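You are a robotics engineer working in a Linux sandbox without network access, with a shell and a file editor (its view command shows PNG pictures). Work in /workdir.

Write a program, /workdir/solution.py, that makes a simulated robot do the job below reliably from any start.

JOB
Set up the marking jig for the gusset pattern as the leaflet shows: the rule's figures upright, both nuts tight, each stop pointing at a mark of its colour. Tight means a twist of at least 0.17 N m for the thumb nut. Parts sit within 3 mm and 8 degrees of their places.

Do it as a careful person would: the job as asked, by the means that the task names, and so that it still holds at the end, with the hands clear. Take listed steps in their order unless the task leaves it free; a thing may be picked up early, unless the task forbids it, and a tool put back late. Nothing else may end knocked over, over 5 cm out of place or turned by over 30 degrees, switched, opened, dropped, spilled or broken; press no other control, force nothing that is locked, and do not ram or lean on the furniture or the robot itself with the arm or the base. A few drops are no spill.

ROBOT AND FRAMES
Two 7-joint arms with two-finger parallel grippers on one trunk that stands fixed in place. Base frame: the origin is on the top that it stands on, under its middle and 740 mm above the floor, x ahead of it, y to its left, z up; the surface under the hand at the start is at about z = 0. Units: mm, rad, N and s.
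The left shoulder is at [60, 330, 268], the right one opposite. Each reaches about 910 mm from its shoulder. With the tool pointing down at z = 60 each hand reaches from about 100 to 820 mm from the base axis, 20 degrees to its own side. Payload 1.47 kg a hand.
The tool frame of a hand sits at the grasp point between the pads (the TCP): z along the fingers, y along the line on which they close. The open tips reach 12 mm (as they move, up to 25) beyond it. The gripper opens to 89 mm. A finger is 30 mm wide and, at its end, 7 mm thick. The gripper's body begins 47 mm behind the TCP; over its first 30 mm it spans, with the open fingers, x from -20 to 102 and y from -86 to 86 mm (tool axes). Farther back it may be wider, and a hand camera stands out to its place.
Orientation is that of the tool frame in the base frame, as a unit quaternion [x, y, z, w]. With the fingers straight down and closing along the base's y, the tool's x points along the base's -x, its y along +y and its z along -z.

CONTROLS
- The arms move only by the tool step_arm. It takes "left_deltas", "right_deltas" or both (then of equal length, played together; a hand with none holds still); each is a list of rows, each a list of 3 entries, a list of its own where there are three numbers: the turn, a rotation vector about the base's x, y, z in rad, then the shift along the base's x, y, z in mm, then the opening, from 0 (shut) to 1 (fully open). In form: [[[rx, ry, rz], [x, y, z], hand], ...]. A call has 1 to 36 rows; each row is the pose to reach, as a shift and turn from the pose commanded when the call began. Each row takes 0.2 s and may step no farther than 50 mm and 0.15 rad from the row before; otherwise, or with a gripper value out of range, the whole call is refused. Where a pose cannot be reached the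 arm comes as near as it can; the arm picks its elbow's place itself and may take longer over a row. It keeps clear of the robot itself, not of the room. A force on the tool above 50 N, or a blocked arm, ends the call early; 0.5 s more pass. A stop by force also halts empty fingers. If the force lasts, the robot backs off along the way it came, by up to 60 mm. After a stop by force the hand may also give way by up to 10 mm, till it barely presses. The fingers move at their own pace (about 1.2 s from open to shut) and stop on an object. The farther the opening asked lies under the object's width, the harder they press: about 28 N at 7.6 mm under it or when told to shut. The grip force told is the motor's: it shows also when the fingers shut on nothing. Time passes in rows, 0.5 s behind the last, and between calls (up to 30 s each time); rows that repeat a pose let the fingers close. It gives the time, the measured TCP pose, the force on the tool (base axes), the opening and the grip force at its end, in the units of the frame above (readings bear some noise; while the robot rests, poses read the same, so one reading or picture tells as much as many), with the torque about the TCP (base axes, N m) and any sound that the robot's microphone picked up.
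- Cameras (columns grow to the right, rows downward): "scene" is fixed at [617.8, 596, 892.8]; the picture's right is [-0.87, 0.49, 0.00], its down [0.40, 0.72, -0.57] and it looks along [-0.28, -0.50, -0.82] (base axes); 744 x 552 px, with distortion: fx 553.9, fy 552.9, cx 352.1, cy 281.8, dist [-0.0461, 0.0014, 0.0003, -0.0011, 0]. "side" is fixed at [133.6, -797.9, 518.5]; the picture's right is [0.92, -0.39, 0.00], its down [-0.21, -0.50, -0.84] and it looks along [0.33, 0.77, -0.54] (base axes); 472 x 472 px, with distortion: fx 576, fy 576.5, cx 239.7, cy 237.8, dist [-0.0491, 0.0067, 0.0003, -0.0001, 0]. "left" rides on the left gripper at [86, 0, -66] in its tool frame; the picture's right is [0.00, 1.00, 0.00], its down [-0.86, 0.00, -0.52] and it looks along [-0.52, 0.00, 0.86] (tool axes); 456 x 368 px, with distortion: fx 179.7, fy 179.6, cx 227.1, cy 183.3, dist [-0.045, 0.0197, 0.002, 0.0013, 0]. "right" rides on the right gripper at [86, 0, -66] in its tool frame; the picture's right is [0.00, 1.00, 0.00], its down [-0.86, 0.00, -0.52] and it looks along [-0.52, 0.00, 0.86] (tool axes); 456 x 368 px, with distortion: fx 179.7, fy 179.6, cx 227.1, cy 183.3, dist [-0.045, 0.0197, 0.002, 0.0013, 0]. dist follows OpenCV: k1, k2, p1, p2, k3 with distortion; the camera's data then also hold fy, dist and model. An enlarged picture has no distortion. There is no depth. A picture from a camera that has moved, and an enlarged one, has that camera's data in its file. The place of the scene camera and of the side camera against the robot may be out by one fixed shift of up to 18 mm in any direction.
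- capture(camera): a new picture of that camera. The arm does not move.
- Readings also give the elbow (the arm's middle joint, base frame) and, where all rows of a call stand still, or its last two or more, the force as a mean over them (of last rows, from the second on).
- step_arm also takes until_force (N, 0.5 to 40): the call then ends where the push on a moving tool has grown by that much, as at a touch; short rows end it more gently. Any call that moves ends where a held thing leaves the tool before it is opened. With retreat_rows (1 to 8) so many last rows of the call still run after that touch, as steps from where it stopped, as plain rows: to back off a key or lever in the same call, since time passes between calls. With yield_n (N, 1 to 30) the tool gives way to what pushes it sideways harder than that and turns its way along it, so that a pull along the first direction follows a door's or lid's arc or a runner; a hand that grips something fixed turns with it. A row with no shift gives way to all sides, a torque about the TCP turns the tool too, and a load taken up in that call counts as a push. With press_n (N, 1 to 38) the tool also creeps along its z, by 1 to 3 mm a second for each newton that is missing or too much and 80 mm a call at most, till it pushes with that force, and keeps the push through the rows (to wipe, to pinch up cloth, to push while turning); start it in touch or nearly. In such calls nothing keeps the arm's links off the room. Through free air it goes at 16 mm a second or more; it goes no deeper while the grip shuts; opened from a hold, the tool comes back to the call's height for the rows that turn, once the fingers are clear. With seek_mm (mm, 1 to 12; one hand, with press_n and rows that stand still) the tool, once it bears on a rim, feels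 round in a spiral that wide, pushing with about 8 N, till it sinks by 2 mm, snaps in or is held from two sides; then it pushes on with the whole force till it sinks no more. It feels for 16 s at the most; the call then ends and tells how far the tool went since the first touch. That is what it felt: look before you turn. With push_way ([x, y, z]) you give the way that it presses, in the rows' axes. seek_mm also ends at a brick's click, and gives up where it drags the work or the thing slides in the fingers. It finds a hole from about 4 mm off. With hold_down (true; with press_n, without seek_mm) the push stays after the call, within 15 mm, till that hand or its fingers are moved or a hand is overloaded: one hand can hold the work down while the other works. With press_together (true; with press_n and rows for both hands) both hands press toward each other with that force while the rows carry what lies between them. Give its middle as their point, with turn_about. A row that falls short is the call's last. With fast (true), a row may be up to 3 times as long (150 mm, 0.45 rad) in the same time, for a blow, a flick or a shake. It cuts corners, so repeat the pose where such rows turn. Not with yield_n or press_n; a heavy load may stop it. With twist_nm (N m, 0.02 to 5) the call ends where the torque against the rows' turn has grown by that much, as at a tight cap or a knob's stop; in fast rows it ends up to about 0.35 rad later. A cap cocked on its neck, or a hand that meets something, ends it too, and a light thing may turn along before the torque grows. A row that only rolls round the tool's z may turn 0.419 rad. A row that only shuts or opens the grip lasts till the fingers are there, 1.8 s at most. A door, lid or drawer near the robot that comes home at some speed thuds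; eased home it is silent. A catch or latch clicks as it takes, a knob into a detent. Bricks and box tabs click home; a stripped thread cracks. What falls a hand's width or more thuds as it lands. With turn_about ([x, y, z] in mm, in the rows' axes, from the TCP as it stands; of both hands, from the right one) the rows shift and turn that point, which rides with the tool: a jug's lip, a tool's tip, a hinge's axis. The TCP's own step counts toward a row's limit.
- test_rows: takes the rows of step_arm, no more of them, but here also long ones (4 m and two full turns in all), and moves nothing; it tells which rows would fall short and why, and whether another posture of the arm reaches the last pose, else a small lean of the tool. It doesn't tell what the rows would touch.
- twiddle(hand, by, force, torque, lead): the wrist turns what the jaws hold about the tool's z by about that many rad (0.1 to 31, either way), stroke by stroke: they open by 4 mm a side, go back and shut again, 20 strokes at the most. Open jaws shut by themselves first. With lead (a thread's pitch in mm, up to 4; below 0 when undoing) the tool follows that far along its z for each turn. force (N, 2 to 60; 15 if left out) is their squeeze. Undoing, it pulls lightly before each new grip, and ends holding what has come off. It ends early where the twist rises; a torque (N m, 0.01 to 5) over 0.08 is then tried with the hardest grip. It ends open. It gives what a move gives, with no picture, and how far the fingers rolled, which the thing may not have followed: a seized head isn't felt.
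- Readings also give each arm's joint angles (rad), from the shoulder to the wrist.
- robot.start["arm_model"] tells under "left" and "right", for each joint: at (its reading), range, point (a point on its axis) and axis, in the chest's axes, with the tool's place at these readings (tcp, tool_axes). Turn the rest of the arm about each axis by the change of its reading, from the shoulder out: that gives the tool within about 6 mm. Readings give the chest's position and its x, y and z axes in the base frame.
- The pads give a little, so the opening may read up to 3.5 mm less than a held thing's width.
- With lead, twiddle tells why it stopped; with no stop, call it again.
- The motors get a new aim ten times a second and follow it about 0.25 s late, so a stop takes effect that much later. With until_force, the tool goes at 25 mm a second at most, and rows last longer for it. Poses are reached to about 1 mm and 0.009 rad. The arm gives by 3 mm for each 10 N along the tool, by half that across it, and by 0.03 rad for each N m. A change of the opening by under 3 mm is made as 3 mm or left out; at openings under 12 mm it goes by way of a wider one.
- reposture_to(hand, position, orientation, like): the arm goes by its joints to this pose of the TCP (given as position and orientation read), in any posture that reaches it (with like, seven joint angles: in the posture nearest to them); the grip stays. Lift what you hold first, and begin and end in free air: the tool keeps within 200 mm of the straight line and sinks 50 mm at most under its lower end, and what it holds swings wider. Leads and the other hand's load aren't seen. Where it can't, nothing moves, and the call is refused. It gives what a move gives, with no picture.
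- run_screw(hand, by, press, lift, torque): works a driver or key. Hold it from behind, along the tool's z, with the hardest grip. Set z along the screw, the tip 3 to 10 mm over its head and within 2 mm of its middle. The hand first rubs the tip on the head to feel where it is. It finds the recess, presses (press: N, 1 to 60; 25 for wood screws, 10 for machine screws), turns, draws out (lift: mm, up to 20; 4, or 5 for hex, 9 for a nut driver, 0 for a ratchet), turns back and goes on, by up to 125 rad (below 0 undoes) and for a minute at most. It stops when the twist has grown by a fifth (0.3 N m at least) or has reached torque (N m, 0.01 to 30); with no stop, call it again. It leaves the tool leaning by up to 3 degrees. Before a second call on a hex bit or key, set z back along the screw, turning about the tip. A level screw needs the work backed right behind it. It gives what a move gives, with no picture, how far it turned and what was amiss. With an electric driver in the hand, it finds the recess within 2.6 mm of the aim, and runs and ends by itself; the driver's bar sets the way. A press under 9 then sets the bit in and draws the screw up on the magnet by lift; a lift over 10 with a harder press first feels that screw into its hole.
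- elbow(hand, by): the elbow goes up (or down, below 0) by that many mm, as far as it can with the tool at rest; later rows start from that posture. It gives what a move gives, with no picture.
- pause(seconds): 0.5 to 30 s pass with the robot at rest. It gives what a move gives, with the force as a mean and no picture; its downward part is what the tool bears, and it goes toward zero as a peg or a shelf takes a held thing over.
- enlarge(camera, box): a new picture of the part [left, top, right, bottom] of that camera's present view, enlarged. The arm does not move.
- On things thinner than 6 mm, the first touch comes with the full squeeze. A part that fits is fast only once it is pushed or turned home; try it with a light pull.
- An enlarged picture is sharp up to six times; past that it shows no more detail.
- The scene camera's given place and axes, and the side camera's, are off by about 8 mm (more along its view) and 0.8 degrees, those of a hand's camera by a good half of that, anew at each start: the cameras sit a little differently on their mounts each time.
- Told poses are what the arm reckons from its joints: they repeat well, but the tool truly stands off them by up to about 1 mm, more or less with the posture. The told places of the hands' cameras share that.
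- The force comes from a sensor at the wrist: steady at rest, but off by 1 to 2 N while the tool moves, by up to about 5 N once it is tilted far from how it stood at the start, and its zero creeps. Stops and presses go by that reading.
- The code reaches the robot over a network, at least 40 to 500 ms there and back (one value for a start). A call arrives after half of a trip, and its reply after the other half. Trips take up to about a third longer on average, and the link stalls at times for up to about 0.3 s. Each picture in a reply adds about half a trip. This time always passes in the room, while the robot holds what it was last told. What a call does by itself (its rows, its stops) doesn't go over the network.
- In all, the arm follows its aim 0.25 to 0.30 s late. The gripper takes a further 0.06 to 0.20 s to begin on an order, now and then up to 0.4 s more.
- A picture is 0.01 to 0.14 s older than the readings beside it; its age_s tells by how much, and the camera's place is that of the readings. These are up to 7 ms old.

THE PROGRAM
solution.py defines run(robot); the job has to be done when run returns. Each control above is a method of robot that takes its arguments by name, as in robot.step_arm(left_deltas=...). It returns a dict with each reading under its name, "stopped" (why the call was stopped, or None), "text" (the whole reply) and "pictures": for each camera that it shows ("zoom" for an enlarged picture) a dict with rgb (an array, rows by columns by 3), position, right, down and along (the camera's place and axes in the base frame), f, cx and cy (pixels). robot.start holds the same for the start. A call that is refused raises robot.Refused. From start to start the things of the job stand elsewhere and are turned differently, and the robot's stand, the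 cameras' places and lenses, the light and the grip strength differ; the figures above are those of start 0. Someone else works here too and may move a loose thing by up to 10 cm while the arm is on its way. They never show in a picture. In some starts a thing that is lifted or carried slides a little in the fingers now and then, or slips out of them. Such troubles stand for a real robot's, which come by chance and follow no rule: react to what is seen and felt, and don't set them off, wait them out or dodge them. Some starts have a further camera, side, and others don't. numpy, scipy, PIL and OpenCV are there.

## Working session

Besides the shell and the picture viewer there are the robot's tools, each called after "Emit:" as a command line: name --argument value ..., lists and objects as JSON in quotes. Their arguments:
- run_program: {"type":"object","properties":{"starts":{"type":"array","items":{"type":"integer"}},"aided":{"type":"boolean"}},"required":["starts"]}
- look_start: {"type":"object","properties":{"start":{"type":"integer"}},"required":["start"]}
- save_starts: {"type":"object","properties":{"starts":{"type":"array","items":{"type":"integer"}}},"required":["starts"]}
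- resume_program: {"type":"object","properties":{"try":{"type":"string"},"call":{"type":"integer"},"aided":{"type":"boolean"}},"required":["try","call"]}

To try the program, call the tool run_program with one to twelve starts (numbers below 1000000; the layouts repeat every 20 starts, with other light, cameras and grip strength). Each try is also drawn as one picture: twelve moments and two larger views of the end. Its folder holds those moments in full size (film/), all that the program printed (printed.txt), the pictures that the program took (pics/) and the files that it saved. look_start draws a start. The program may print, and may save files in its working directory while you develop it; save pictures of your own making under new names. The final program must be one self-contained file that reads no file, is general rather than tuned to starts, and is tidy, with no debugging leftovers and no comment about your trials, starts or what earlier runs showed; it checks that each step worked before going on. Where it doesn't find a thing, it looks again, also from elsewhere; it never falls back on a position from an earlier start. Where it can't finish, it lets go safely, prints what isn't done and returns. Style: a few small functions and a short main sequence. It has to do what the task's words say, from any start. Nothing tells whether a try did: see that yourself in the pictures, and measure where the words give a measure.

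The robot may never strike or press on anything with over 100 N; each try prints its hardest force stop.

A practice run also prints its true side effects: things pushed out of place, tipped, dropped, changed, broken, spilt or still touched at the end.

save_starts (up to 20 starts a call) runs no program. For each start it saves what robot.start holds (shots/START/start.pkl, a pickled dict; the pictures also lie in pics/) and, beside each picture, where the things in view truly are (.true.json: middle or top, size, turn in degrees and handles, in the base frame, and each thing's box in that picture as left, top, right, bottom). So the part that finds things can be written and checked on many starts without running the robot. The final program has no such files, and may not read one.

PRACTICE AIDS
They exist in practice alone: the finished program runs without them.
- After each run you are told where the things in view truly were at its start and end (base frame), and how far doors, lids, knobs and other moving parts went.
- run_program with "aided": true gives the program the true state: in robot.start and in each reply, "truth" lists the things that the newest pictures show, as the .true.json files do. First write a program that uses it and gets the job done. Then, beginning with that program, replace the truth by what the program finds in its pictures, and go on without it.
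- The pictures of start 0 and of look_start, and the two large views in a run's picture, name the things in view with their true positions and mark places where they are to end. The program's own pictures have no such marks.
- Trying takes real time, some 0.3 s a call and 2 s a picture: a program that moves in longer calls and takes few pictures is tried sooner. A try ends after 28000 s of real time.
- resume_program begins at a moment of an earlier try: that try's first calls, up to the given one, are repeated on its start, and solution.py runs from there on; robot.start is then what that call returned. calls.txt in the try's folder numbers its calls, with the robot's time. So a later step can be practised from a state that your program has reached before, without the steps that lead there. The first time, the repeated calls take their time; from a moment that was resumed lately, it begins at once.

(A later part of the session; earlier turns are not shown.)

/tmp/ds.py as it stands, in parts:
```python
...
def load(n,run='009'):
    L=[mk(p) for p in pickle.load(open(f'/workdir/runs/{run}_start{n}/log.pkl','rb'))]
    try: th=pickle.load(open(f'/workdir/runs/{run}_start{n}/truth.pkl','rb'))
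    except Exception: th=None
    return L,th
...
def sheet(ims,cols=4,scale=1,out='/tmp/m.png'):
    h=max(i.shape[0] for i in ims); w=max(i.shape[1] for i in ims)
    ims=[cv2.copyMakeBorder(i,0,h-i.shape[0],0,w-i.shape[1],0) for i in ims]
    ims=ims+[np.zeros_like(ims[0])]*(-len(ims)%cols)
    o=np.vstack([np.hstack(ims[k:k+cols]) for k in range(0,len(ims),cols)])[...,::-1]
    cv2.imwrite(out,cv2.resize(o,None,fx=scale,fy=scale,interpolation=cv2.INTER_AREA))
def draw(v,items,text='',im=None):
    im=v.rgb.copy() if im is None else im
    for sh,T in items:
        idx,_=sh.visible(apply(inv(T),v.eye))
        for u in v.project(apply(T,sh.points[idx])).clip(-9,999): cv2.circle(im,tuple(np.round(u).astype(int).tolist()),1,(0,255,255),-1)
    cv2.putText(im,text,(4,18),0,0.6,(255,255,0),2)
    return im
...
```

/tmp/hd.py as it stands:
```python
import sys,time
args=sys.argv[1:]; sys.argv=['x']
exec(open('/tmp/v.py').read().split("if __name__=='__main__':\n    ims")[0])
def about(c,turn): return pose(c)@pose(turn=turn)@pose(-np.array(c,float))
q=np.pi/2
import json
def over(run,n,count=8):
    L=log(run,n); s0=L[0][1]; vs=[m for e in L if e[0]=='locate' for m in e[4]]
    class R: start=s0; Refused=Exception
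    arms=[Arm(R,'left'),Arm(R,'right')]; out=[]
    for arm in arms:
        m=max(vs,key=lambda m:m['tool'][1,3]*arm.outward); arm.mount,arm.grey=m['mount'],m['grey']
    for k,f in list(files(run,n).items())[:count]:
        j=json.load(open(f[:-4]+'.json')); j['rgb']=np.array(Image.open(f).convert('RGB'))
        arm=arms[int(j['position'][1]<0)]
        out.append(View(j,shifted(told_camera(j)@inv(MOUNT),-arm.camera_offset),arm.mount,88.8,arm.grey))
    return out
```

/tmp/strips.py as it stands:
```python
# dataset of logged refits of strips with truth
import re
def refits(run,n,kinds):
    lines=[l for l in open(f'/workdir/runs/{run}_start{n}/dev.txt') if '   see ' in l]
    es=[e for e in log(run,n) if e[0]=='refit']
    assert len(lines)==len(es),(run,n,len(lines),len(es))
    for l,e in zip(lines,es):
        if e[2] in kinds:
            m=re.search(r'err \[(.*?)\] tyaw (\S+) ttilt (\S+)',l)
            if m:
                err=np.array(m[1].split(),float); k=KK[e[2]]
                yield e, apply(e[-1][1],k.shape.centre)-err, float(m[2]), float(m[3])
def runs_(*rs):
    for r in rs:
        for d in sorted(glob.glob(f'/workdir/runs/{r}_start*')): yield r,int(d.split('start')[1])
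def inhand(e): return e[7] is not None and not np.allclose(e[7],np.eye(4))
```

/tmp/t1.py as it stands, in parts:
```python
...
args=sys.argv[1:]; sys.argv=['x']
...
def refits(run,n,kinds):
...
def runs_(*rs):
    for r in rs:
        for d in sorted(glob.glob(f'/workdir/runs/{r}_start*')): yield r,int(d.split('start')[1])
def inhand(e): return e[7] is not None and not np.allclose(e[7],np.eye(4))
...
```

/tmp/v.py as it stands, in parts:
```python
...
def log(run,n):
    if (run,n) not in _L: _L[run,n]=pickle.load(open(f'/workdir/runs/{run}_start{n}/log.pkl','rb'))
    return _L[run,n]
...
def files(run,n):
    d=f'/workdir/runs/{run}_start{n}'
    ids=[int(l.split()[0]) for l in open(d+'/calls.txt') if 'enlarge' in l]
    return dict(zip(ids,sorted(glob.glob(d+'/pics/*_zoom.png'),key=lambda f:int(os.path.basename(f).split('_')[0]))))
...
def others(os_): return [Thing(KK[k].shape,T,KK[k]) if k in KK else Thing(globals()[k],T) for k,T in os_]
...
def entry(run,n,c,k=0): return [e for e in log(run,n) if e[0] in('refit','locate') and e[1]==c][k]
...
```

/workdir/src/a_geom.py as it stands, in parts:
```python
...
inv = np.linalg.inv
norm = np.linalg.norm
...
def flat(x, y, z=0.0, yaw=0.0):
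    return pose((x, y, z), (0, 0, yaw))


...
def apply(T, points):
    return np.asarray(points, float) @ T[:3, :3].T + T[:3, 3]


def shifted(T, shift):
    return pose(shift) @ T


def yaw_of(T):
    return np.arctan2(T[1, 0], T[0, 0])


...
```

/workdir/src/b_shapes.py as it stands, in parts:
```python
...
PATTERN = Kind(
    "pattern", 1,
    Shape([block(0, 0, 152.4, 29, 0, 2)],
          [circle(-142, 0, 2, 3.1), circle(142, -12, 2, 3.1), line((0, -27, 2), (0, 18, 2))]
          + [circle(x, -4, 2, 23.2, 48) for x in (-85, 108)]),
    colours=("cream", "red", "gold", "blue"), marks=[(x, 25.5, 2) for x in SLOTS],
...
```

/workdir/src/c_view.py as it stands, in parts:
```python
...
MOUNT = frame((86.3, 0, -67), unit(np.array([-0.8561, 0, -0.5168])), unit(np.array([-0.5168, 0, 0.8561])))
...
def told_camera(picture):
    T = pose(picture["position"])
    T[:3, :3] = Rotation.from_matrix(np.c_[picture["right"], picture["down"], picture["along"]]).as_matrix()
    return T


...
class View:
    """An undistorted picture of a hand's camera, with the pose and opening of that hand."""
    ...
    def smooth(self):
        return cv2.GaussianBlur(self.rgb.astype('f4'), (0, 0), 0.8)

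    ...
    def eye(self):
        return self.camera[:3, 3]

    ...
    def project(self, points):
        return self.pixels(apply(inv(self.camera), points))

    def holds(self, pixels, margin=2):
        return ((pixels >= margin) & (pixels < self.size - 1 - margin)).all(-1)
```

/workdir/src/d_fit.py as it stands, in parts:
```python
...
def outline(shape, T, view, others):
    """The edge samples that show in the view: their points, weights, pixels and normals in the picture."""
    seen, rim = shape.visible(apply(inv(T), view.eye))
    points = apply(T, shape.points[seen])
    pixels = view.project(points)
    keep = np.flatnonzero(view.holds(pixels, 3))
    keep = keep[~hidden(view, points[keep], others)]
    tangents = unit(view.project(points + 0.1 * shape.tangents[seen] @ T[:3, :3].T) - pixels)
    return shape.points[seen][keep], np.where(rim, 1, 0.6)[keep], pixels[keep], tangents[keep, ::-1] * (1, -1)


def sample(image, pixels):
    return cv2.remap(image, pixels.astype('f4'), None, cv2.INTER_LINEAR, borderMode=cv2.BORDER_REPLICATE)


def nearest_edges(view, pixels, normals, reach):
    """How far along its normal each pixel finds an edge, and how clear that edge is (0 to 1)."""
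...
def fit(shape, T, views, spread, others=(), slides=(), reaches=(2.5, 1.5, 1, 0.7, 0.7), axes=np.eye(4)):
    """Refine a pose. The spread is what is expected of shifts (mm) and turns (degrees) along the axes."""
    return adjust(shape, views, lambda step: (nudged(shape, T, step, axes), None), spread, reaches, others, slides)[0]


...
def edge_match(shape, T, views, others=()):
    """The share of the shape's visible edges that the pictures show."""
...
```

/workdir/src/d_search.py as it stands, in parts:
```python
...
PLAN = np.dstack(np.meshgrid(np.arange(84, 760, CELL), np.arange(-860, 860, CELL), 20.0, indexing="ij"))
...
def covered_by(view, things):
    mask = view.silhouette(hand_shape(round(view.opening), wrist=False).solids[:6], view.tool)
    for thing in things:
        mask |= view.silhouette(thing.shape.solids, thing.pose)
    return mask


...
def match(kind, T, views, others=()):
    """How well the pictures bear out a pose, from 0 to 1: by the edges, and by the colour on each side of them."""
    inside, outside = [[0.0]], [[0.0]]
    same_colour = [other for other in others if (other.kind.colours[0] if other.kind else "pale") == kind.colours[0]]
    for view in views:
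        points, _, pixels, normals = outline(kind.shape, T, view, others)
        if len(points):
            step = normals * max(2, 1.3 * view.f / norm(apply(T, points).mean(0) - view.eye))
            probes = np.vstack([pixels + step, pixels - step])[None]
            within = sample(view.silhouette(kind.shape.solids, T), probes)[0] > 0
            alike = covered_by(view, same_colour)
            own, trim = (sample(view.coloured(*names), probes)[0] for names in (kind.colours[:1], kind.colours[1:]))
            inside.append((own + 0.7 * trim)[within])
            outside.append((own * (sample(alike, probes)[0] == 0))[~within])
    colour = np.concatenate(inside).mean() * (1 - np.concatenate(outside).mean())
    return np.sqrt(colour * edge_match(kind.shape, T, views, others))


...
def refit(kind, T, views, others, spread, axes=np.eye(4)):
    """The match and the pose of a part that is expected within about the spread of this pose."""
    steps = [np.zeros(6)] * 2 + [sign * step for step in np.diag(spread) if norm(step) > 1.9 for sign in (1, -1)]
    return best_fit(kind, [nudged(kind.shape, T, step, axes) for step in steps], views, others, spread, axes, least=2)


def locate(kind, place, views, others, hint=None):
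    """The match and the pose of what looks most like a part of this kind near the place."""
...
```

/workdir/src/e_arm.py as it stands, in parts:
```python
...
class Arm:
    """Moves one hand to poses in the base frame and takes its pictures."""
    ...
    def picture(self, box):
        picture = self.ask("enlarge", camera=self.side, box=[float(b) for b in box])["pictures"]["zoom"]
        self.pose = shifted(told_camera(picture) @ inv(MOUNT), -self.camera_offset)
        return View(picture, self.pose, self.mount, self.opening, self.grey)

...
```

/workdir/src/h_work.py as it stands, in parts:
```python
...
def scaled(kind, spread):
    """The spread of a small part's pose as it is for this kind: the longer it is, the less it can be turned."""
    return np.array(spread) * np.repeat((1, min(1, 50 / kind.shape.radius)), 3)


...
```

```bash
cd /workdir; export OMP_NUM_THREADS=1 OPENBLAS_NUM_THREADS=1; head -20 /tmp/ds.py | cut -c1-200; cat /tmp/hd.py /tmp/strips.py - > /tmp/t1.py <<'E'
def edge_match2(shape, T, views, others=(), P=1):
    merits, weights = [np.zeros(1)], [np.ones(1)]
    for view in views:
        points, weight, pixels, normals = outline(shape, T, view, others)
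        if len(points):
            scale = view.f / norm(apply(T, points) - view.eye,axis=1)
            reach = max(1.5, 0.8 * view.f / norm(apply(T, points).mean(0) - view.eye))
            merits.append(nearest_edges(view, pixels, normals, reach)[1])
            weights.append(weight*(scale/scale.mean())**P)
    return np.average(np.concatenate(merits), weights=np.concatenate(weights))
seen=set(); R=[]
for run,n in runs_('026','027'):
    for e,c,yaw,tilt in refits(run,n,('rule','pattern')):
        if inhand(e) and e[6][0]<3 and ((run,n,e[2]) not in seen or n==63):
            seen.add((run,n,e[2]))
            k=KK[e[2]]; T=e[-1][1]; vs=[view(run,n,m) for m in e[4]]; os_=others(e[5])
            alts=[]
            for dx in (-9,-6,-4,4,6,9):
                A=fit(k.shape,T@flat(dx,0),vs,scaled(k,(8,.5,6,1.5,14,1.5)),os_,(),(2.5,1.5,1,1,.7),e[7])
                if abs((inv(T)@A)[0,3])>2.5: alts.append(A)
            row=[]
            for P in (0,1,2,3):
                a=edge_match2(k.shape,T,vs,os_,P); b=max([edge_match2(k.shape,A,vs,os_,P) for A in alts] or [0]); row+=[a,a-b]
            R.append(row); print(run,n,e[1],e[2],len(alts),np.round(row,2))
R=np.array(R); print(R.mean(0).round(2),R.min(0).round(2))
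E
time python /tmp/t1.py
```

```text
import sys,pickle,os,time
for f in sorted(os.listdir('/workdir/src')):
    if f.endswith('.py') and f[0]<'z' and not f.startswith('y_'): exec(compile(open('/workdir/src/'+f).read(),'/workdir/src/'+f,'exec'))
NS=[0,2,3,4,5,6,7,8,10,11,14,18]
R=np.radians
def mk(p):
    v=View(dict(rgb=p['rgb'],f=p['f'],cx=p['cx'],cy=p['cy']),p['tool'],p['mount'],p['opening'],p.get('grey')); v.tag,v.hand=p['tag'],p['hand']; return v
def load(n,run='009'):
    L=[mk(p) for p in pickle.load(open(f'/workdir/runs/{run}_start{n}/log.pkl','rb'))]
    try: th=pickle.load(open(f'/workdir/runs/{run}_start{n}/truth.pkl','rb'))
    except Exception: th=None
    return L,th
def sel(L,tag,hand=None): return [v for v in L if v.tag==tag and hand in(None,v.hand)]
def tpose(th,name):
    t=[t for t in th if name in t['name']][0]; return flat(*t['centre'][:2],0,R(t['yaw']))
def sheet(ims,cols=4,scale=1,out='/tmp/m.png'):
    h=max(i.shape[0] for i in ims); w=max(i.shape[1] for i in ims)
    ims=[cv2.copyMakeBorder(i,0,h-i.shape[0],0,w-i.shape[1],0) for i in ims]
    ims=ims+[np.zeros_like(ims[0])]*(-len(ims)%cols)
    o=np.vstack([np.hstack(ims[k:k+cols]) for k in range(0,len(ims),cols)])[...,::-1]
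026 40 143 rule 3 [0.84 0.35 0.82 0.36 0.81 0.37 0.81 0.38]
026 40 364 pattern 2 [0.76 0.37 0.76 0.41 0.77 0.44 0.78 0.45]
026 41 143 rule 4 [0.78 0.33 0.77 0.34 0.79 0.36 0.81 0.37]
026 41 365 pattern 4 [0.82 0.16 0.83 0.26 0.85 0.35 0.87 0.43]
026 42 143 rule 3 [0.79 0.26 0.8  0.25 0.81 0.24 0.81 0.22]
026 42 488 pattern 2 [0.82 0.25 0.81 0.29 0.81 0.32 0.81 0.34]
026 43 153 rule 3 [0.79 0.3  0.84 0.36 0.88 0.4  0.91 0.43]
026 43 459 pattern 2 [0.91 0.34 0.92 0.38 0.93 0.43 0.94 0.48]
026 44 143 rule 1 [0.81 0.34 0.83 0.35 0.84 0.36 0.85 0.37]
026 44 392 pattern 3 [0.79 0.31 0.83 0.38 0.86 0.43 0.89 0.48]
026 47 153 rule 2 [0.81 0.3  0.85 0.34 0.89 0.38 0.92 0.41]
026 50 143 rule 4 [0.84 0.12 0.85 0.2  0.88 0.29 0.91 0.36]
026 50 434 pattern 2 [0.82 0.41 0.82 0.43 0.83 0.46 0.83 0.48]
026 51 144 rule 3 [0.66 0.19 0.73 0.26 0.79 0.3  0.84 0.34]
026 51 561 pattern 2 [0.79 0.27 0.82 0.34 0.85 0.4  0.86 0.44]
026 53 153 rule 5 [0.68 0.05 0.67 0.15 0.66 0.25 0.63 0.28]
026 53 379 pattern 2 [0.8  0.39 0.83 0.42 0.85 0.45 0.87 0.47]
026 54 144 rule 3 [0.74 0.27 0.76 0.31 0.79 0.35 0.83 0.39]
026 54 406 pattern 4 [0.74 0.24 0.78 0.35 0.82 0.43 0.85 0.49]
026 55 143 rule 2 [0.87 0.32 0.85 0.3  0.84 0.29 0.82 0.27]
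026 59 143 rule 4 [0.82 0.24 0.82 0.22 0.84 0.23 0.87 0.26]
026 59 376 pattern 3 [0.81 0.19 0.83 0.25 0.85 0.34 0.86 0.43]
027 60 144 rule 2 [0.75 0.21 0.8  0.28 0.84 0.34 0.87 0.37]
027 60 370 pattern 3 [0.73 0.3  0.77 0.38 0.81 0.44 0.85 0.49]
027 62 169 rule 3 [0.73 0.26 0.79 0.32 0.85 0.36 0.89 0.4 ]
027 63 181 rule 3 [0.73 0.29 0.78 0.3  0.83 0.31 0.85 0.31]
027 63 183 rule 3 [0.74 0.27 0.81 0.3  0.86 0.31 0.9  0.32]
027 63 483 pattern 4 [0.77 0.13 0.75 0.19 0.73 0.24 0.71 0.27]
027 63 485 pattern 4 [0.8  0.19 0.81 0.25 0.82 0.31 0.82 0.36]
027 63 487 pattern 3 [0.76 0.15 0.73 0.19 0.7  0.22 0.67 0.22]
027 63 489 pattern 4 [0.8  0.18 0.81 0.23 0.81 0.29 0.82 0.34]
027 65 143 rule 1 [0.87 0.37 0.89 0.4  0.9  0.42 0.91 0.44]
027 65 376 pattern 2 [0.82 0.4  0.83 0.42 0.84 0.44 0.85 0.45]
027 66 143 rule 3 [0.81 0.36 0.85 0.39 0.89 0.41 0.92 0.42]
027 66 387 pattern 4 [0.93 0.31 0.94 0.37 0.94 0.42 0.95 0.47]
027 67 145 rule 2 [0.87 0.27 0.89 0.33 0.9  0.39 0.92 0.44]
027 67 403 pattern 3 [0.85 0.38 0.86 0.45 0.87 0.49 0.88 0.51]
027 68 147 rule 3 [0.87 0.38 0.86 0.4  0.86 0.44 0.87 0.47]
027 68 413 pattern 3 [0.82 0.31 0.8  0.34 0.79 0.37 0.77 0.39]
027 71 196 rule 5 [0.74 0.08 0.69 0.17 0.65 0.27 0.63 0.28]
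027 71 617 pattern 3 [0.74 0.15 0.69 0.21 0.62 0.24 0.57 0.24]
027 72 143 rule 3 [0.82 0.36 0.84 0.38 0.86 0.4  0.88 0.42]
027 72 463 pattern 2 [0.87 0.4  0.89 0.44 0.91 0.48 0.92 0.51]
027 75 148 rule 2 [0.79 0.31 0.82 0.34 0.84 0.36 0.86 0.37]
027 75 507 pattern 2 [0.83 0.39 0.87 0.46 0.9  0.5  0.93 0.53]
027 77 143 rule 4 [0.77 0.23 0.8  0.33 0.85 0.39 0.89 0.42]
027 77 493 pattern 3 [0.92 0.41 0.93 0.49 0.93 0.53 0.93 0.54]
027 78 143 rule 3 [0.66 0.22 0.72 0.27 0.79 0.31 0.84 0.34]
027 78 364 pattern 4 [0.7  0.27 0.74 0.32 0.77 0.37 0.79 0.41]
[0.8  0.28 0.81 0.32 0.83 0.36 0.84 0.39] [0.66 0.05 0.67 0.15 0.62 0.22 0.57 0.22]
real	0m8.028s
user	0m7.890s
sys	0m0.124s
```

```bash
cd /workdir; export OMP_NUM_THREADS=1 OPENBLAS_NUM_THREADS=1; cp -r src /tmp/src_027; python - <<'E'
import sys; sys.path.insert(0,'/tmp'); from sub import sub
sub('d_fit.py','''    """The edge samples that show in the view: their points, weights, pixels and normals in the picture."""
''','''    """The edge samples that show in the view: points, weights (near ones count more), pixels and normals."""
''')
sub('d_fit.py','''    return shape.points[seen][keep], np.where(rim, 1, 0.6)[keep], pixels[keep], tangents[keep, ::-1] * (1, -1)
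''','''    nearness = norm(points[keep] - view.eye, axis=1) ** -2
    weights = np.where(rim, 1, 0.6)[keep] * nearness * len(keep) / (nearness.sum() + 1e-12)
    return shape.points[seen][keep], weights, pixels[keep], tangents[keep, ::-1] * (1, -1)
''')
sub('d_search.py','''    inside, outside = [[0.0]], [[0.0]]
''','''    inside, outside = [[(0, 1)]], [[(0, 1)]]
''')
sub('d_search.py','''        points, _, pixels, normals = outline(kind.shape, T, view, others)
        if len(points):
            step = normals * max(2, 1.3''','''        points, weights, pixels, normals = outline(kind.shape, T, view, others)
        if len(points):
            step = normals * max(2, 1.3''')
sub('d_search.py','''            inside.append((own + 0.7 * trim)[within])
            outside.append((own * (sample(alike, probes)[0] == 0))[~within])
    colour = np.concatenate(inside).mean() * (1 - np.concatenate(outside).mean())
    return np.sqrt(colour * edge_match(kind.shape, T, views, others))
''','''            inside.append(np.c_[own + 0.7 * trim, np.tile(weights, 2)][within])
            outside.append(np.c_[own * (sample(alike, probes)[0] == 0), np.tile(weights, 2)][~within])
    right, wrong = (np.average(shares[:, 0], weights=shares[:, 1]) for shares in map(np.vstack, (inside, outside)))
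    return np.sqrt(right * (1 - wrong) * edge_match(kind.shape, T, views, others))
''')
E
cat /tmp/hd.py /tmp/strips.py - > /tmp/t1.py <<'E'
import collections
S=collections.defaultdict(list)
for run,n in runs_(args[0]):
    for j,(e,c,yaw,tilt) in enumerate(refits(run,n,KK)):
        strip=e[2] in('rule','pattern')
        if not strip and j%4: continue
        k=KK[e[2]]; vs=[view(run,n,m) for m in e[4]]; os_=others(e[5])
        m,T=refit(k,e[3],vs,os_,e[6],e[7] if e[7] is not None else np.eye(4))
        def er(T): return T[:3,:3].T@(apply(T,k.shape.centre)-c) if strip else apply(T,k.shape.centre)-c
        def tl(T): return abs(np.degrees(np.arccos(T[2,2].clip(-1,1)))-tilt)
        key=(e[2].split()[-1],'hand' if inhand(e) else 'after' if e[6][0]==1.5 else 'before')
        S[key].append(np.r_[e[-1][0],m,er(e[-1][1]),er(T),tl(e[-1][1]),tl(T)])
        if abs(m-e[-1][0])>0.12 or norm(er(T))>norm(er(e[-1][1]))+1.2 or (n==63 and e[2]=='pattern'): print(run,n,e[1],key,S[key][-1].round(2))
for key,v in sorted(S.items()):
    v=np.array(v); print(key,len(v),'merit',v[:,:2].mean(0).round(2),v[:,:2].min(0).round(2),'rms old',np.sqrt((v[:,2:5]**2).mean(0)).round(2),'new',np.sqrt((v[:,5:8]**2).mean(0)).round(2),'tilt',np.median(v[:,8:],0).round(2))
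E
(python /tmp/t1.py 026 > /tmp/o1.txt &  python /tmp/t1.py 027 > /tmp/o2.txt; wait); cat /tmp/o1.txt /tmp/o2.txt
```

```text
026 50 149 ('rule', 'hand') [ 0.75  0.88 -1.12  0.34 -0.5  -1.05  0.33 -0.68  0.26  0.3 ]
026 55 351 ('pencil', 'hand') [ 0.79  0.78  1.1  -1.4   1.9   1.92 -1.79  3.67  1.26  0.23]
('fence', 'after') 6 merit [0.89 0.89] [0.83 0.83] rms old [0.88 0.66 0.2 ] new [0.88 0.66 0.2 ] tilt [0.69 0.69]
('fence', 'before') 4 merit [0.91 0.91] [0.77 0.79] rms old [0.38 0.61 0.18] new [0.38 0.6  0.18] tilt [0.29 0.29]
('fence', 'hand') 12 merit [0.86 0.87] [0.71 0.74] rms old [1.24 1.02 0.91] new [1.24 1.04 0.92] tilt [0.47 0.28]
('nut', 'after') 2 merit [0.82 0.83] [0.82 0.82] rms old [0.55 0.43 0.32] new [0.56 0.44 0.31] tilt [0.12 1.02]
('nut', 'before') 14 merit [0.86 0.86] [0.76 0.76] rms old [1.04 0.71 0.48] new [1.04 0.71 0.48] tilt [0.11 0.11]
('nut', 'hand') 6 merit [0.88 0.87] [0.78 0.78] rms old [0.74 0.33 0.62] new [0.75 0.32 0.62] tilt [0.32 0.31]
('pattern', 'after') 10 merit [0.88 0.89] [0.82 0.82] rms old [0.99 0.86 0.18] new [0.98 0.86 0.19] tilt [0.39 0.34]
('pattern', 'before') 20 merit [0.88 0.89] [0.83 0.83] rms old [1.36 0.79 0.52] new [1.34 0.8  0.41] tilt [0.2  0.18]
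('pattern', 'hand') 27 merit [0.84 0.85] [0.76 0.8 ] rms old [0.72 0.82 0.48] new [0.73 0.81 0.41] tilt [0.27 0.22]
('pencil', 'after') 4 merit [0.84 0.83] [0.81 0.8 ] rms old [0.44 0.84 0.79] new [0.43 0.9  0.88] tilt [0.34 0.5 ]
('pencil', 'before') 5 merit [0.86 0.84] [0.79 0.76] rms old [0.71 0.69 0.84] new [0.62 0.79 0.85] tilt [0.14 0.19]
('pencil', 'hand') 8 merit [0.81 0.79] [0.6  0.66] rms old [0.71 0.93 1.99] new [0.8  0.89 2.03] tilt [0.42 0.31]
('rule', 'after') 12 merit [0.84 0.86] [0.71 0.75] rms old [0.87 0.93 0.59] new [1.05 0.92 0.51] tilt [0.27 0.17]
('rule', 'before') 24 merit [0.84 0.86] [0.7  0.75] rms old [1.38 0.71 0.57] new [1.2  0.71 0.58] tilt [0.09 0.07]
('rule', 'hand') 38 merit [0.82 0.88] [0.73 0.77] rms old [1.01 0.89 0.74] new [0.84 0.93 0.79] tilt [0.28 0.31]
('square', 'after') 4 merit [0.82 0.82] [0.79 0.79] rms old [0.98 0.07 0.51] new [0.98 0.07 0.51] tilt [0.73 0.58]
('square', 'before') 5 merit [0.84 0.84] [0.82 0.83] rms old [0.71 0.63 0.44] new [0.68 0.63 0.56] tilt [0.31 0.28]
('square', 'hand') 7 merit [0.78 0.79] [0.74 0.74] rms old [1.38 0.59 1.32] new [1.39 0.64 1.45] tilt [0.76 0.44]
('stop', 'after') 53 merit [0.92 0.92] [0.79 0.8 ] rms old [0.74 0.58 0.38] new [0.74 0.58 0.38] tilt [0.36 0.39]
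('stop', 'before') 64 merit [0.95 0.95] [0.86 0.84] rms old [0.66 0.51 0.43] new [0.66 0.52 0.44] tilt [0.22 0.23]
('stop', 'hand') 82 merit [0.82 0.81] [0.57 0.54] rms old [0.8  1.01 1.04] new [0.8  0.99 0.94] tilt [0.56 0.51]
('weight', 'after') 24 merit [0.86 0.86] [0.81 0.82] rms old [0.84 0.74 0.3 ] new [0.84 0.74 0.3 ] tilt [0.49 0.46]
('weight', 'before') 31 merit [0.86 0.87] [0.8  0.81] rms old [0.8  0.61 0.48] new [0.79 0.6  0.46] tilt [0.34 0.38]
('weight', 'hand') 28 merit [0.79 0.79] [0.73 0.73] rms old [1.18 0.66 1.66] new [1.18 0.66 1.55] tilt [0.45 0.46]
027 63 181 ('rule', 'hand') [ 0.82  0.89  0.1  -0.1  -0.   -0.88 -0.06 -1.25  0.21  0.16]
027 63 475 ('pattern', 'before') [ 0.89  0.9   0.6  -1.    0.4   0.68 -1.   -0.14  0.22  0.14]
027 63 477 ('pattern', 'before') [ 0.89  0.9   0.7  -1.   -0.3   0.66 -1.   -0.34  0.33  0.32]
027 63 483 ('pattern', 'hand') [ 0.63  0.75 -1.01 -0.26  0.21  0.25 -0.49 -0.56  0.59  0.36]
027 63 483 ('pattern', 'hand') [ 0.64  0.75 -1.82 -0.32 -0.29  0.23 -0.38 -0.56  0.5   0.36]
027 63 485 ('pattern', 'hand') [ 0.64  0.77 -0.8   0.03 -0.09 -0.73  0.01 -0.06  0.46  0.42]
027 63 485 ('pattern', 'hand') [ 0.68  0.77 -5.92 -0.06 -1.45 -0.7  -0.06 -0.08  0.52  0.45]
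027 63 487 ('pattern', 'hand') [ 0.63  0.72 -2.09 -0.19 -1.33 -2.05 -0.2  -1.34  0.17  0.16]
027 63 487 ('pattern', 'hand') [ 0.64  0.78 -1.8  -0.21 -1.23 -0.83 -0.18 -0.51  0.18  0.34]
027 63 489 ('pattern', 'hand') [ 0.65  0.77 -0.53 -0.78  0.21 -0.57 -0.79 -0.    0.48  0.37]
027 63 489 ('pattern', 'hand') [ 0.7   0.77 -5.55 -0.77 -1.05 -0.33 -0.79  0.34  0.54  0.5 ]
027 63 496 ('pattern', 'after') [ 0.65  0.67 -6.62 -1.22 -7.23 -6.35 -1.23 -7.32 10.7  10.87]
027 65 777 ('pencil', 'hand') [ 0.84  0.8  -0.7   0.6  -1.9  -0.92  0.93 -3.33  0.27  0.38]
027 67 476 ('stop', 'hand') [ 0.78  0.77 -1.2   0.3  -1.1  -2.27  0.97 -2.17  0.13  0.25]
027 71 190 ('rule', 'before') [ 0.81  0.81  0.02  1.24 -0.5   1.94  2.46 -0.48  0.08  0.19]
027 71 620 ('pattern', 'hand') [ 0.79  0.67 -0.25 -1.3   1.69 -1.22 -1.15  0.55  0.    0.72]
027 77 143 ('rule', 'hand') [ 0.67  0.85 -0.66  0.5  -0.9  -0.66  0.48 -0.7   0.29  0.34]
027 77 143 ('rule', 'hand') [ 0.67  0.85 -0.66  0.5  -0.8  -0.66  0.49 -0.68  0.3   0.33]
027 77 145 ('rule', 'hand') [ 0.69  0.85  0.11 -0.3  -0.7   0.12 -0.29 -0.64  0.22  0.21]
027 77 145 ('rule', 'hand') [ 0.69  0.85  0.11 -0.3  -0.6   0.13 -0.28 -0.59  0.22  0.22]
('fence', 'after') 7 merit [0.9 0.9] [0.78 0.8 ] rms old [0.49 0.54 0.37] new [0.49 0.53 0.37] tilt [0.15 0.18]
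('fence', 'before') 6 merit [0.89 0.89] [0.8  0.82] rms old [0.41 0.57 0.52] new [0.42 0.56 0.52] tilt [0.11 0.11]
('fence', 'hand') 7 merit [0.82 0.83] [0.58 0.57] rms old [1.06 0.82 1.17] new [1.05 0.87 1.12] tilt [0.51 0.42]
('nut', 'after') 2 merit [0.82 0.81] [0.81 0.81] rms old [0.16 0.74 0.47] new [0.16 0.74 0.47] tilt [1.85 1.86]
('nut', 'before') 10 merit [0.86 0.86] [0.77 0.77] rms old [0.64 0.64 0.37] new [0.65 0.65 0.37] tilt [0.16 0.16]
('nut', 'hand') 6 merit [0.9  0.89] [0.88 0.87] rms old [0.65 0.9  0.87] new [0.65 0.9  0.87] tilt [1.42 1.42]
('pattern', 'after') 11 merit [0.87 0.87] [0.65 0.67] rms old [2.22 0.58 2.19] new [2.15 0.59 2.23] tilt [0.41 0.3 ]
('pattern', 'before') 26 merit [0.88 0.89] [0.84 0.84] rms old [1.21 0.61 0.47] new [1.22 0.69 0.48] tilt [0.23 0.18]
('pattern', 'hand') 42 merit [0.78 0.81] [0.63 0.62] rms old [1.45 0.66 1.1 ] new [0.68 0.61 0.62] tilt [0.3  0.33]
('pencil', 'after') 4 merit [0.8  0.79] [0.72 0.71] rms old [0.48 0.53 0.85] new [0.58 0.62 0.88] tilt [0.65 0.51]
('pencil', 'before') 5 merit [0.86 0.84] [0.83 0.82] rms old [0.78 0.81 1.41] new [0.83 1.06 1.47] tilt [0.33 0.31]
('pencil', 'hand') 8 merit [0.84 0.81] [0.81 0.78] rms old [0.93 1.24 2.01] new [0.96 1.28 2.19] tilt [0.51 0.49]
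('rule', 'after') 12 merit [0.82 0.85] [0.75 0.81] rms old [1.26 0.44 0.51] new [1.3  0.43 0.59] tilt [0.48 0.39]
('rule', 'before') 30 merit [0.86 0.87] [0.77 0.81] rms old [1.19 0.65 0.88] new [1.21 0.75 0.83] tilt [0.15 0.16]
('rule', 'hand') 33 merit [0.82 0.88] [0.67 0.73] rms old [0.65 0.4  0.6 ] new [0.62 0.39 0.53] tilt [0.26 0.25]
('square', 'after') 5 merit [0.8  0.81] [0.78 0.78] rms old [0.55 0.53 0.51] new [0.54 0.54 0.53] tilt [0.46 0.46]
('square', 'before') 6 merit [0.85 0.84] [0.82 0.82] rms old [0.47 0.55 1.01] new [0.46 0.56 0.97] tilt [0.37 0.39]
('square', 'hand') 7 merit [0.78 0.79] [0.75 0.76] rms old [0.68 1.22 1.35] new [0.61 1.33 1.53] tilt [0.43 0.59]
('stop', 'after') 42 merit [0.9 0.9] [0.78 0.79] rms old [0.45 0.45 0.32] new [0.45 0.45 0.32] tilt [0.36 0.41]
('stop', 'before') 48 merit [0.94 0.94] [0.84 0.84] rms old [0.53 0.75 0.46] new [0.53 0.75 0.45] tilt [0.22 0.22]
('stop', 'hand') 59 merit [0.83 0.82] [0.56 0.58] rms old [1.03 0.92 1.26] new [1.06 0.92 1.33] tilt [0.59 0.53]
('weight', 'after') 16 merit [0.87 0.88] [0.83 0.83] rms old [0.31 0.54 0.24] new [0.31 0.53 0.23] tilt [0.44 0.44]
('weight', 'before') 9 merit [0.87 0.88] [0.83 0.84] rms old [0.5  0.6  0.52] new [0.47 0.6  0.49] tilt [0.29 0.28]
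('weight', 'hand') 13 merit [0.82 0.82] [0.77 0.77] rms old [0.61 0.7  0.82] new [0.71 0.75 0.75] tilt [0.68 0.68]
```

```bash
cd /workdir; export OMP_NUM_THREADS=1 OPENBLAS_NUM_THREADS=1; cat >> /tmp/strips.py <<'E'
def views_at(run,n,calls):
    L=log(run,n); s0=L[0][1]; vs=[m for e in L if e[0] in('locate','refit') for m in e[4]]
    class R: start=s0; Refused=Exception
    arms=[Arm(R,'left'),Arm(R,'right')]; out=[]
    for arm in arms:
        m=max(vs,key=lambda m:m['tool'][1,3]*arm.outward); arm.mount,arm.grey=m['mount'],m['grey']
    for k in calls:
        f=files(run,n)[k]; j=json.load(open(f[:-4]+'.json')); j['rgb']=np.array(Image.open(f).convert('RGB'))
        arm=arms[int(SIDE)]
        out.append(View(j,shifted(told_camera(j)@inv(MOUNT),-arm.camera_offset),arm.mount,88.8,arm.grey))
    return out
E
cat /tmp/hd.py /tmp/strips.py - > /tmp/t1.py <<'E'
SIDE=0
ids=[k for k in files('027',63) if 496<k<=512]; print(ids)
vs=views_at('027',63,ids); e=entry('027',63,496); os_=others(e[5]); T=e[3]
for sel_ in ([0,2,4],[1,3,5],[0,3,7],range(8)):
    v=[vs[i] for i in sel_]
    print(sel_, match(PATTERN,T,v,os_).round(2), end=' ')
    m,F=refit(PATTERN,T,v,os_,scaled(PATTERN,(1.5,1.5,1,2,2,2))); print('refit',round(m,2),end=' ')
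    m,F=locate(PATTERN,apply(T,PATTERN.shape.centre),v,os_,T); print('locate',round(m,2),apply(F,PATTERN.shape.centre).round(1),np.degrees(yaw_of(F)).round(1),np.degrees(np.arccos(F[2,2])).round(1))
sheet([draw(v,[(PATTERN.shape,F)],'') for v in vs],4,0.8)
E
python /tmp/t1.py
```

```text
[499, 500, 503, 504, 507, 508, 511, 512]
[0, 2, 4] 0.39 refit 0.41 locate 0.88 [369.4 235.8  29.5] 2.6 9.6
[1, 3, 5] 0.36 refit 0.41 locate 0.84 [369.  235.7  29.2] 2.4 7.9
[0, 3, 7] 0.38 refit 0.41 locate 0.9 [368.6 235.3  27.8] 2.6 10.7
range(0, 8) 0.4 refit 0.49 locate 0.9 [368.6 235.3  27.9] 2.4 11.0
```

View /tmp/m.png

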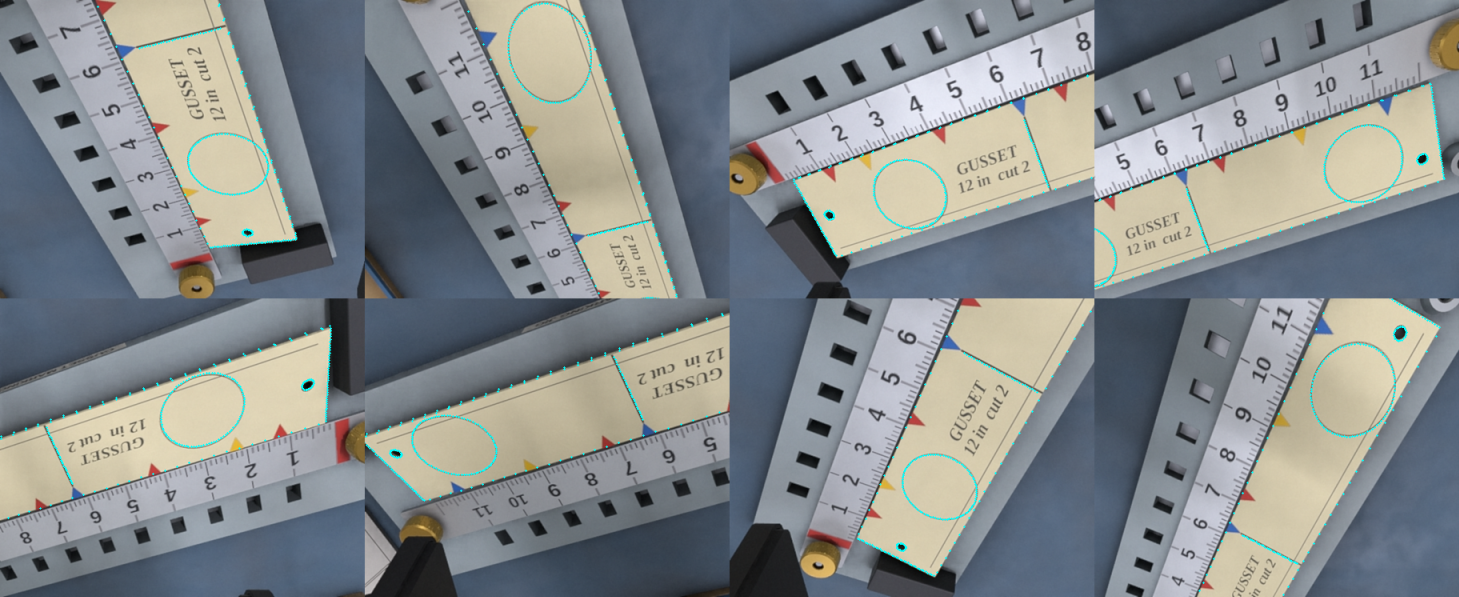

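```bash
cd /workdir; export OMP_NUM_THREADS=1 OPENBLAS_NUM_THREADS=1; cat /tmp/hd.py /tmp/strips.py - > /tmp/t1.py <<'E'
def tiles_at(run,n,end):
    global SIDE
    ids=[k for k in files(run,n) if k<=end][-8:]; out=[]
    for k in ids:
        j=json.load(open(files(run,n)[k][:-4]+'.json')); SIDE=j['position'][1]<0; out+=views_at(run,n,[k])
    return out
def layer(views,f):
    vals,best=np.zeros(PLAN.shape[:2]),np.full(PLAN.shape[:2],np.inf)
    for view in views:
        blind=cv2.dilate(covered_by(view,()),np.ones((5,5),'u1')); pixels=view.project(PLAN)
        slant=norm(PLAN[...,:2]-view.eye[:2],axis=2)/view.eye[2]; better=view.holds(pixels)&(slant<best)
        column,row=pixels[better].round().astype(int).T; better[better]=clear=blind[row,column]==0
        vals[better],best[better]=f(view)[row[clear],column[clear]],slant[better]
    return vals
ims=[]
for run,n,end in (('027',62,238),('027',62,358),('027',71,654),('027',63,530),('027',75,464),('027',77,450)):
    vs=tiles_at(run,n,end)
    g=layer(vs,lambda v:v.smooth.mean(2)); 
    c=layer(vs,lambda v:cv2.morphologyEx(np.log(v.smooth.mean(2)+20),cv2.MORPH_GRADIENT,np.ones((3,3),'u1')))
    sl=np.s_[0:260,380:660]
    ims+=[np.dstack([g[sl]]*3).clip(0,255).astype('u1'),np.dstack([c[sl]*1500]*3).clip(0,255).astype('u1')]
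sheet(ims,4,1.3)
E
python /tmp/t1.py
```

```text
(no output)
```

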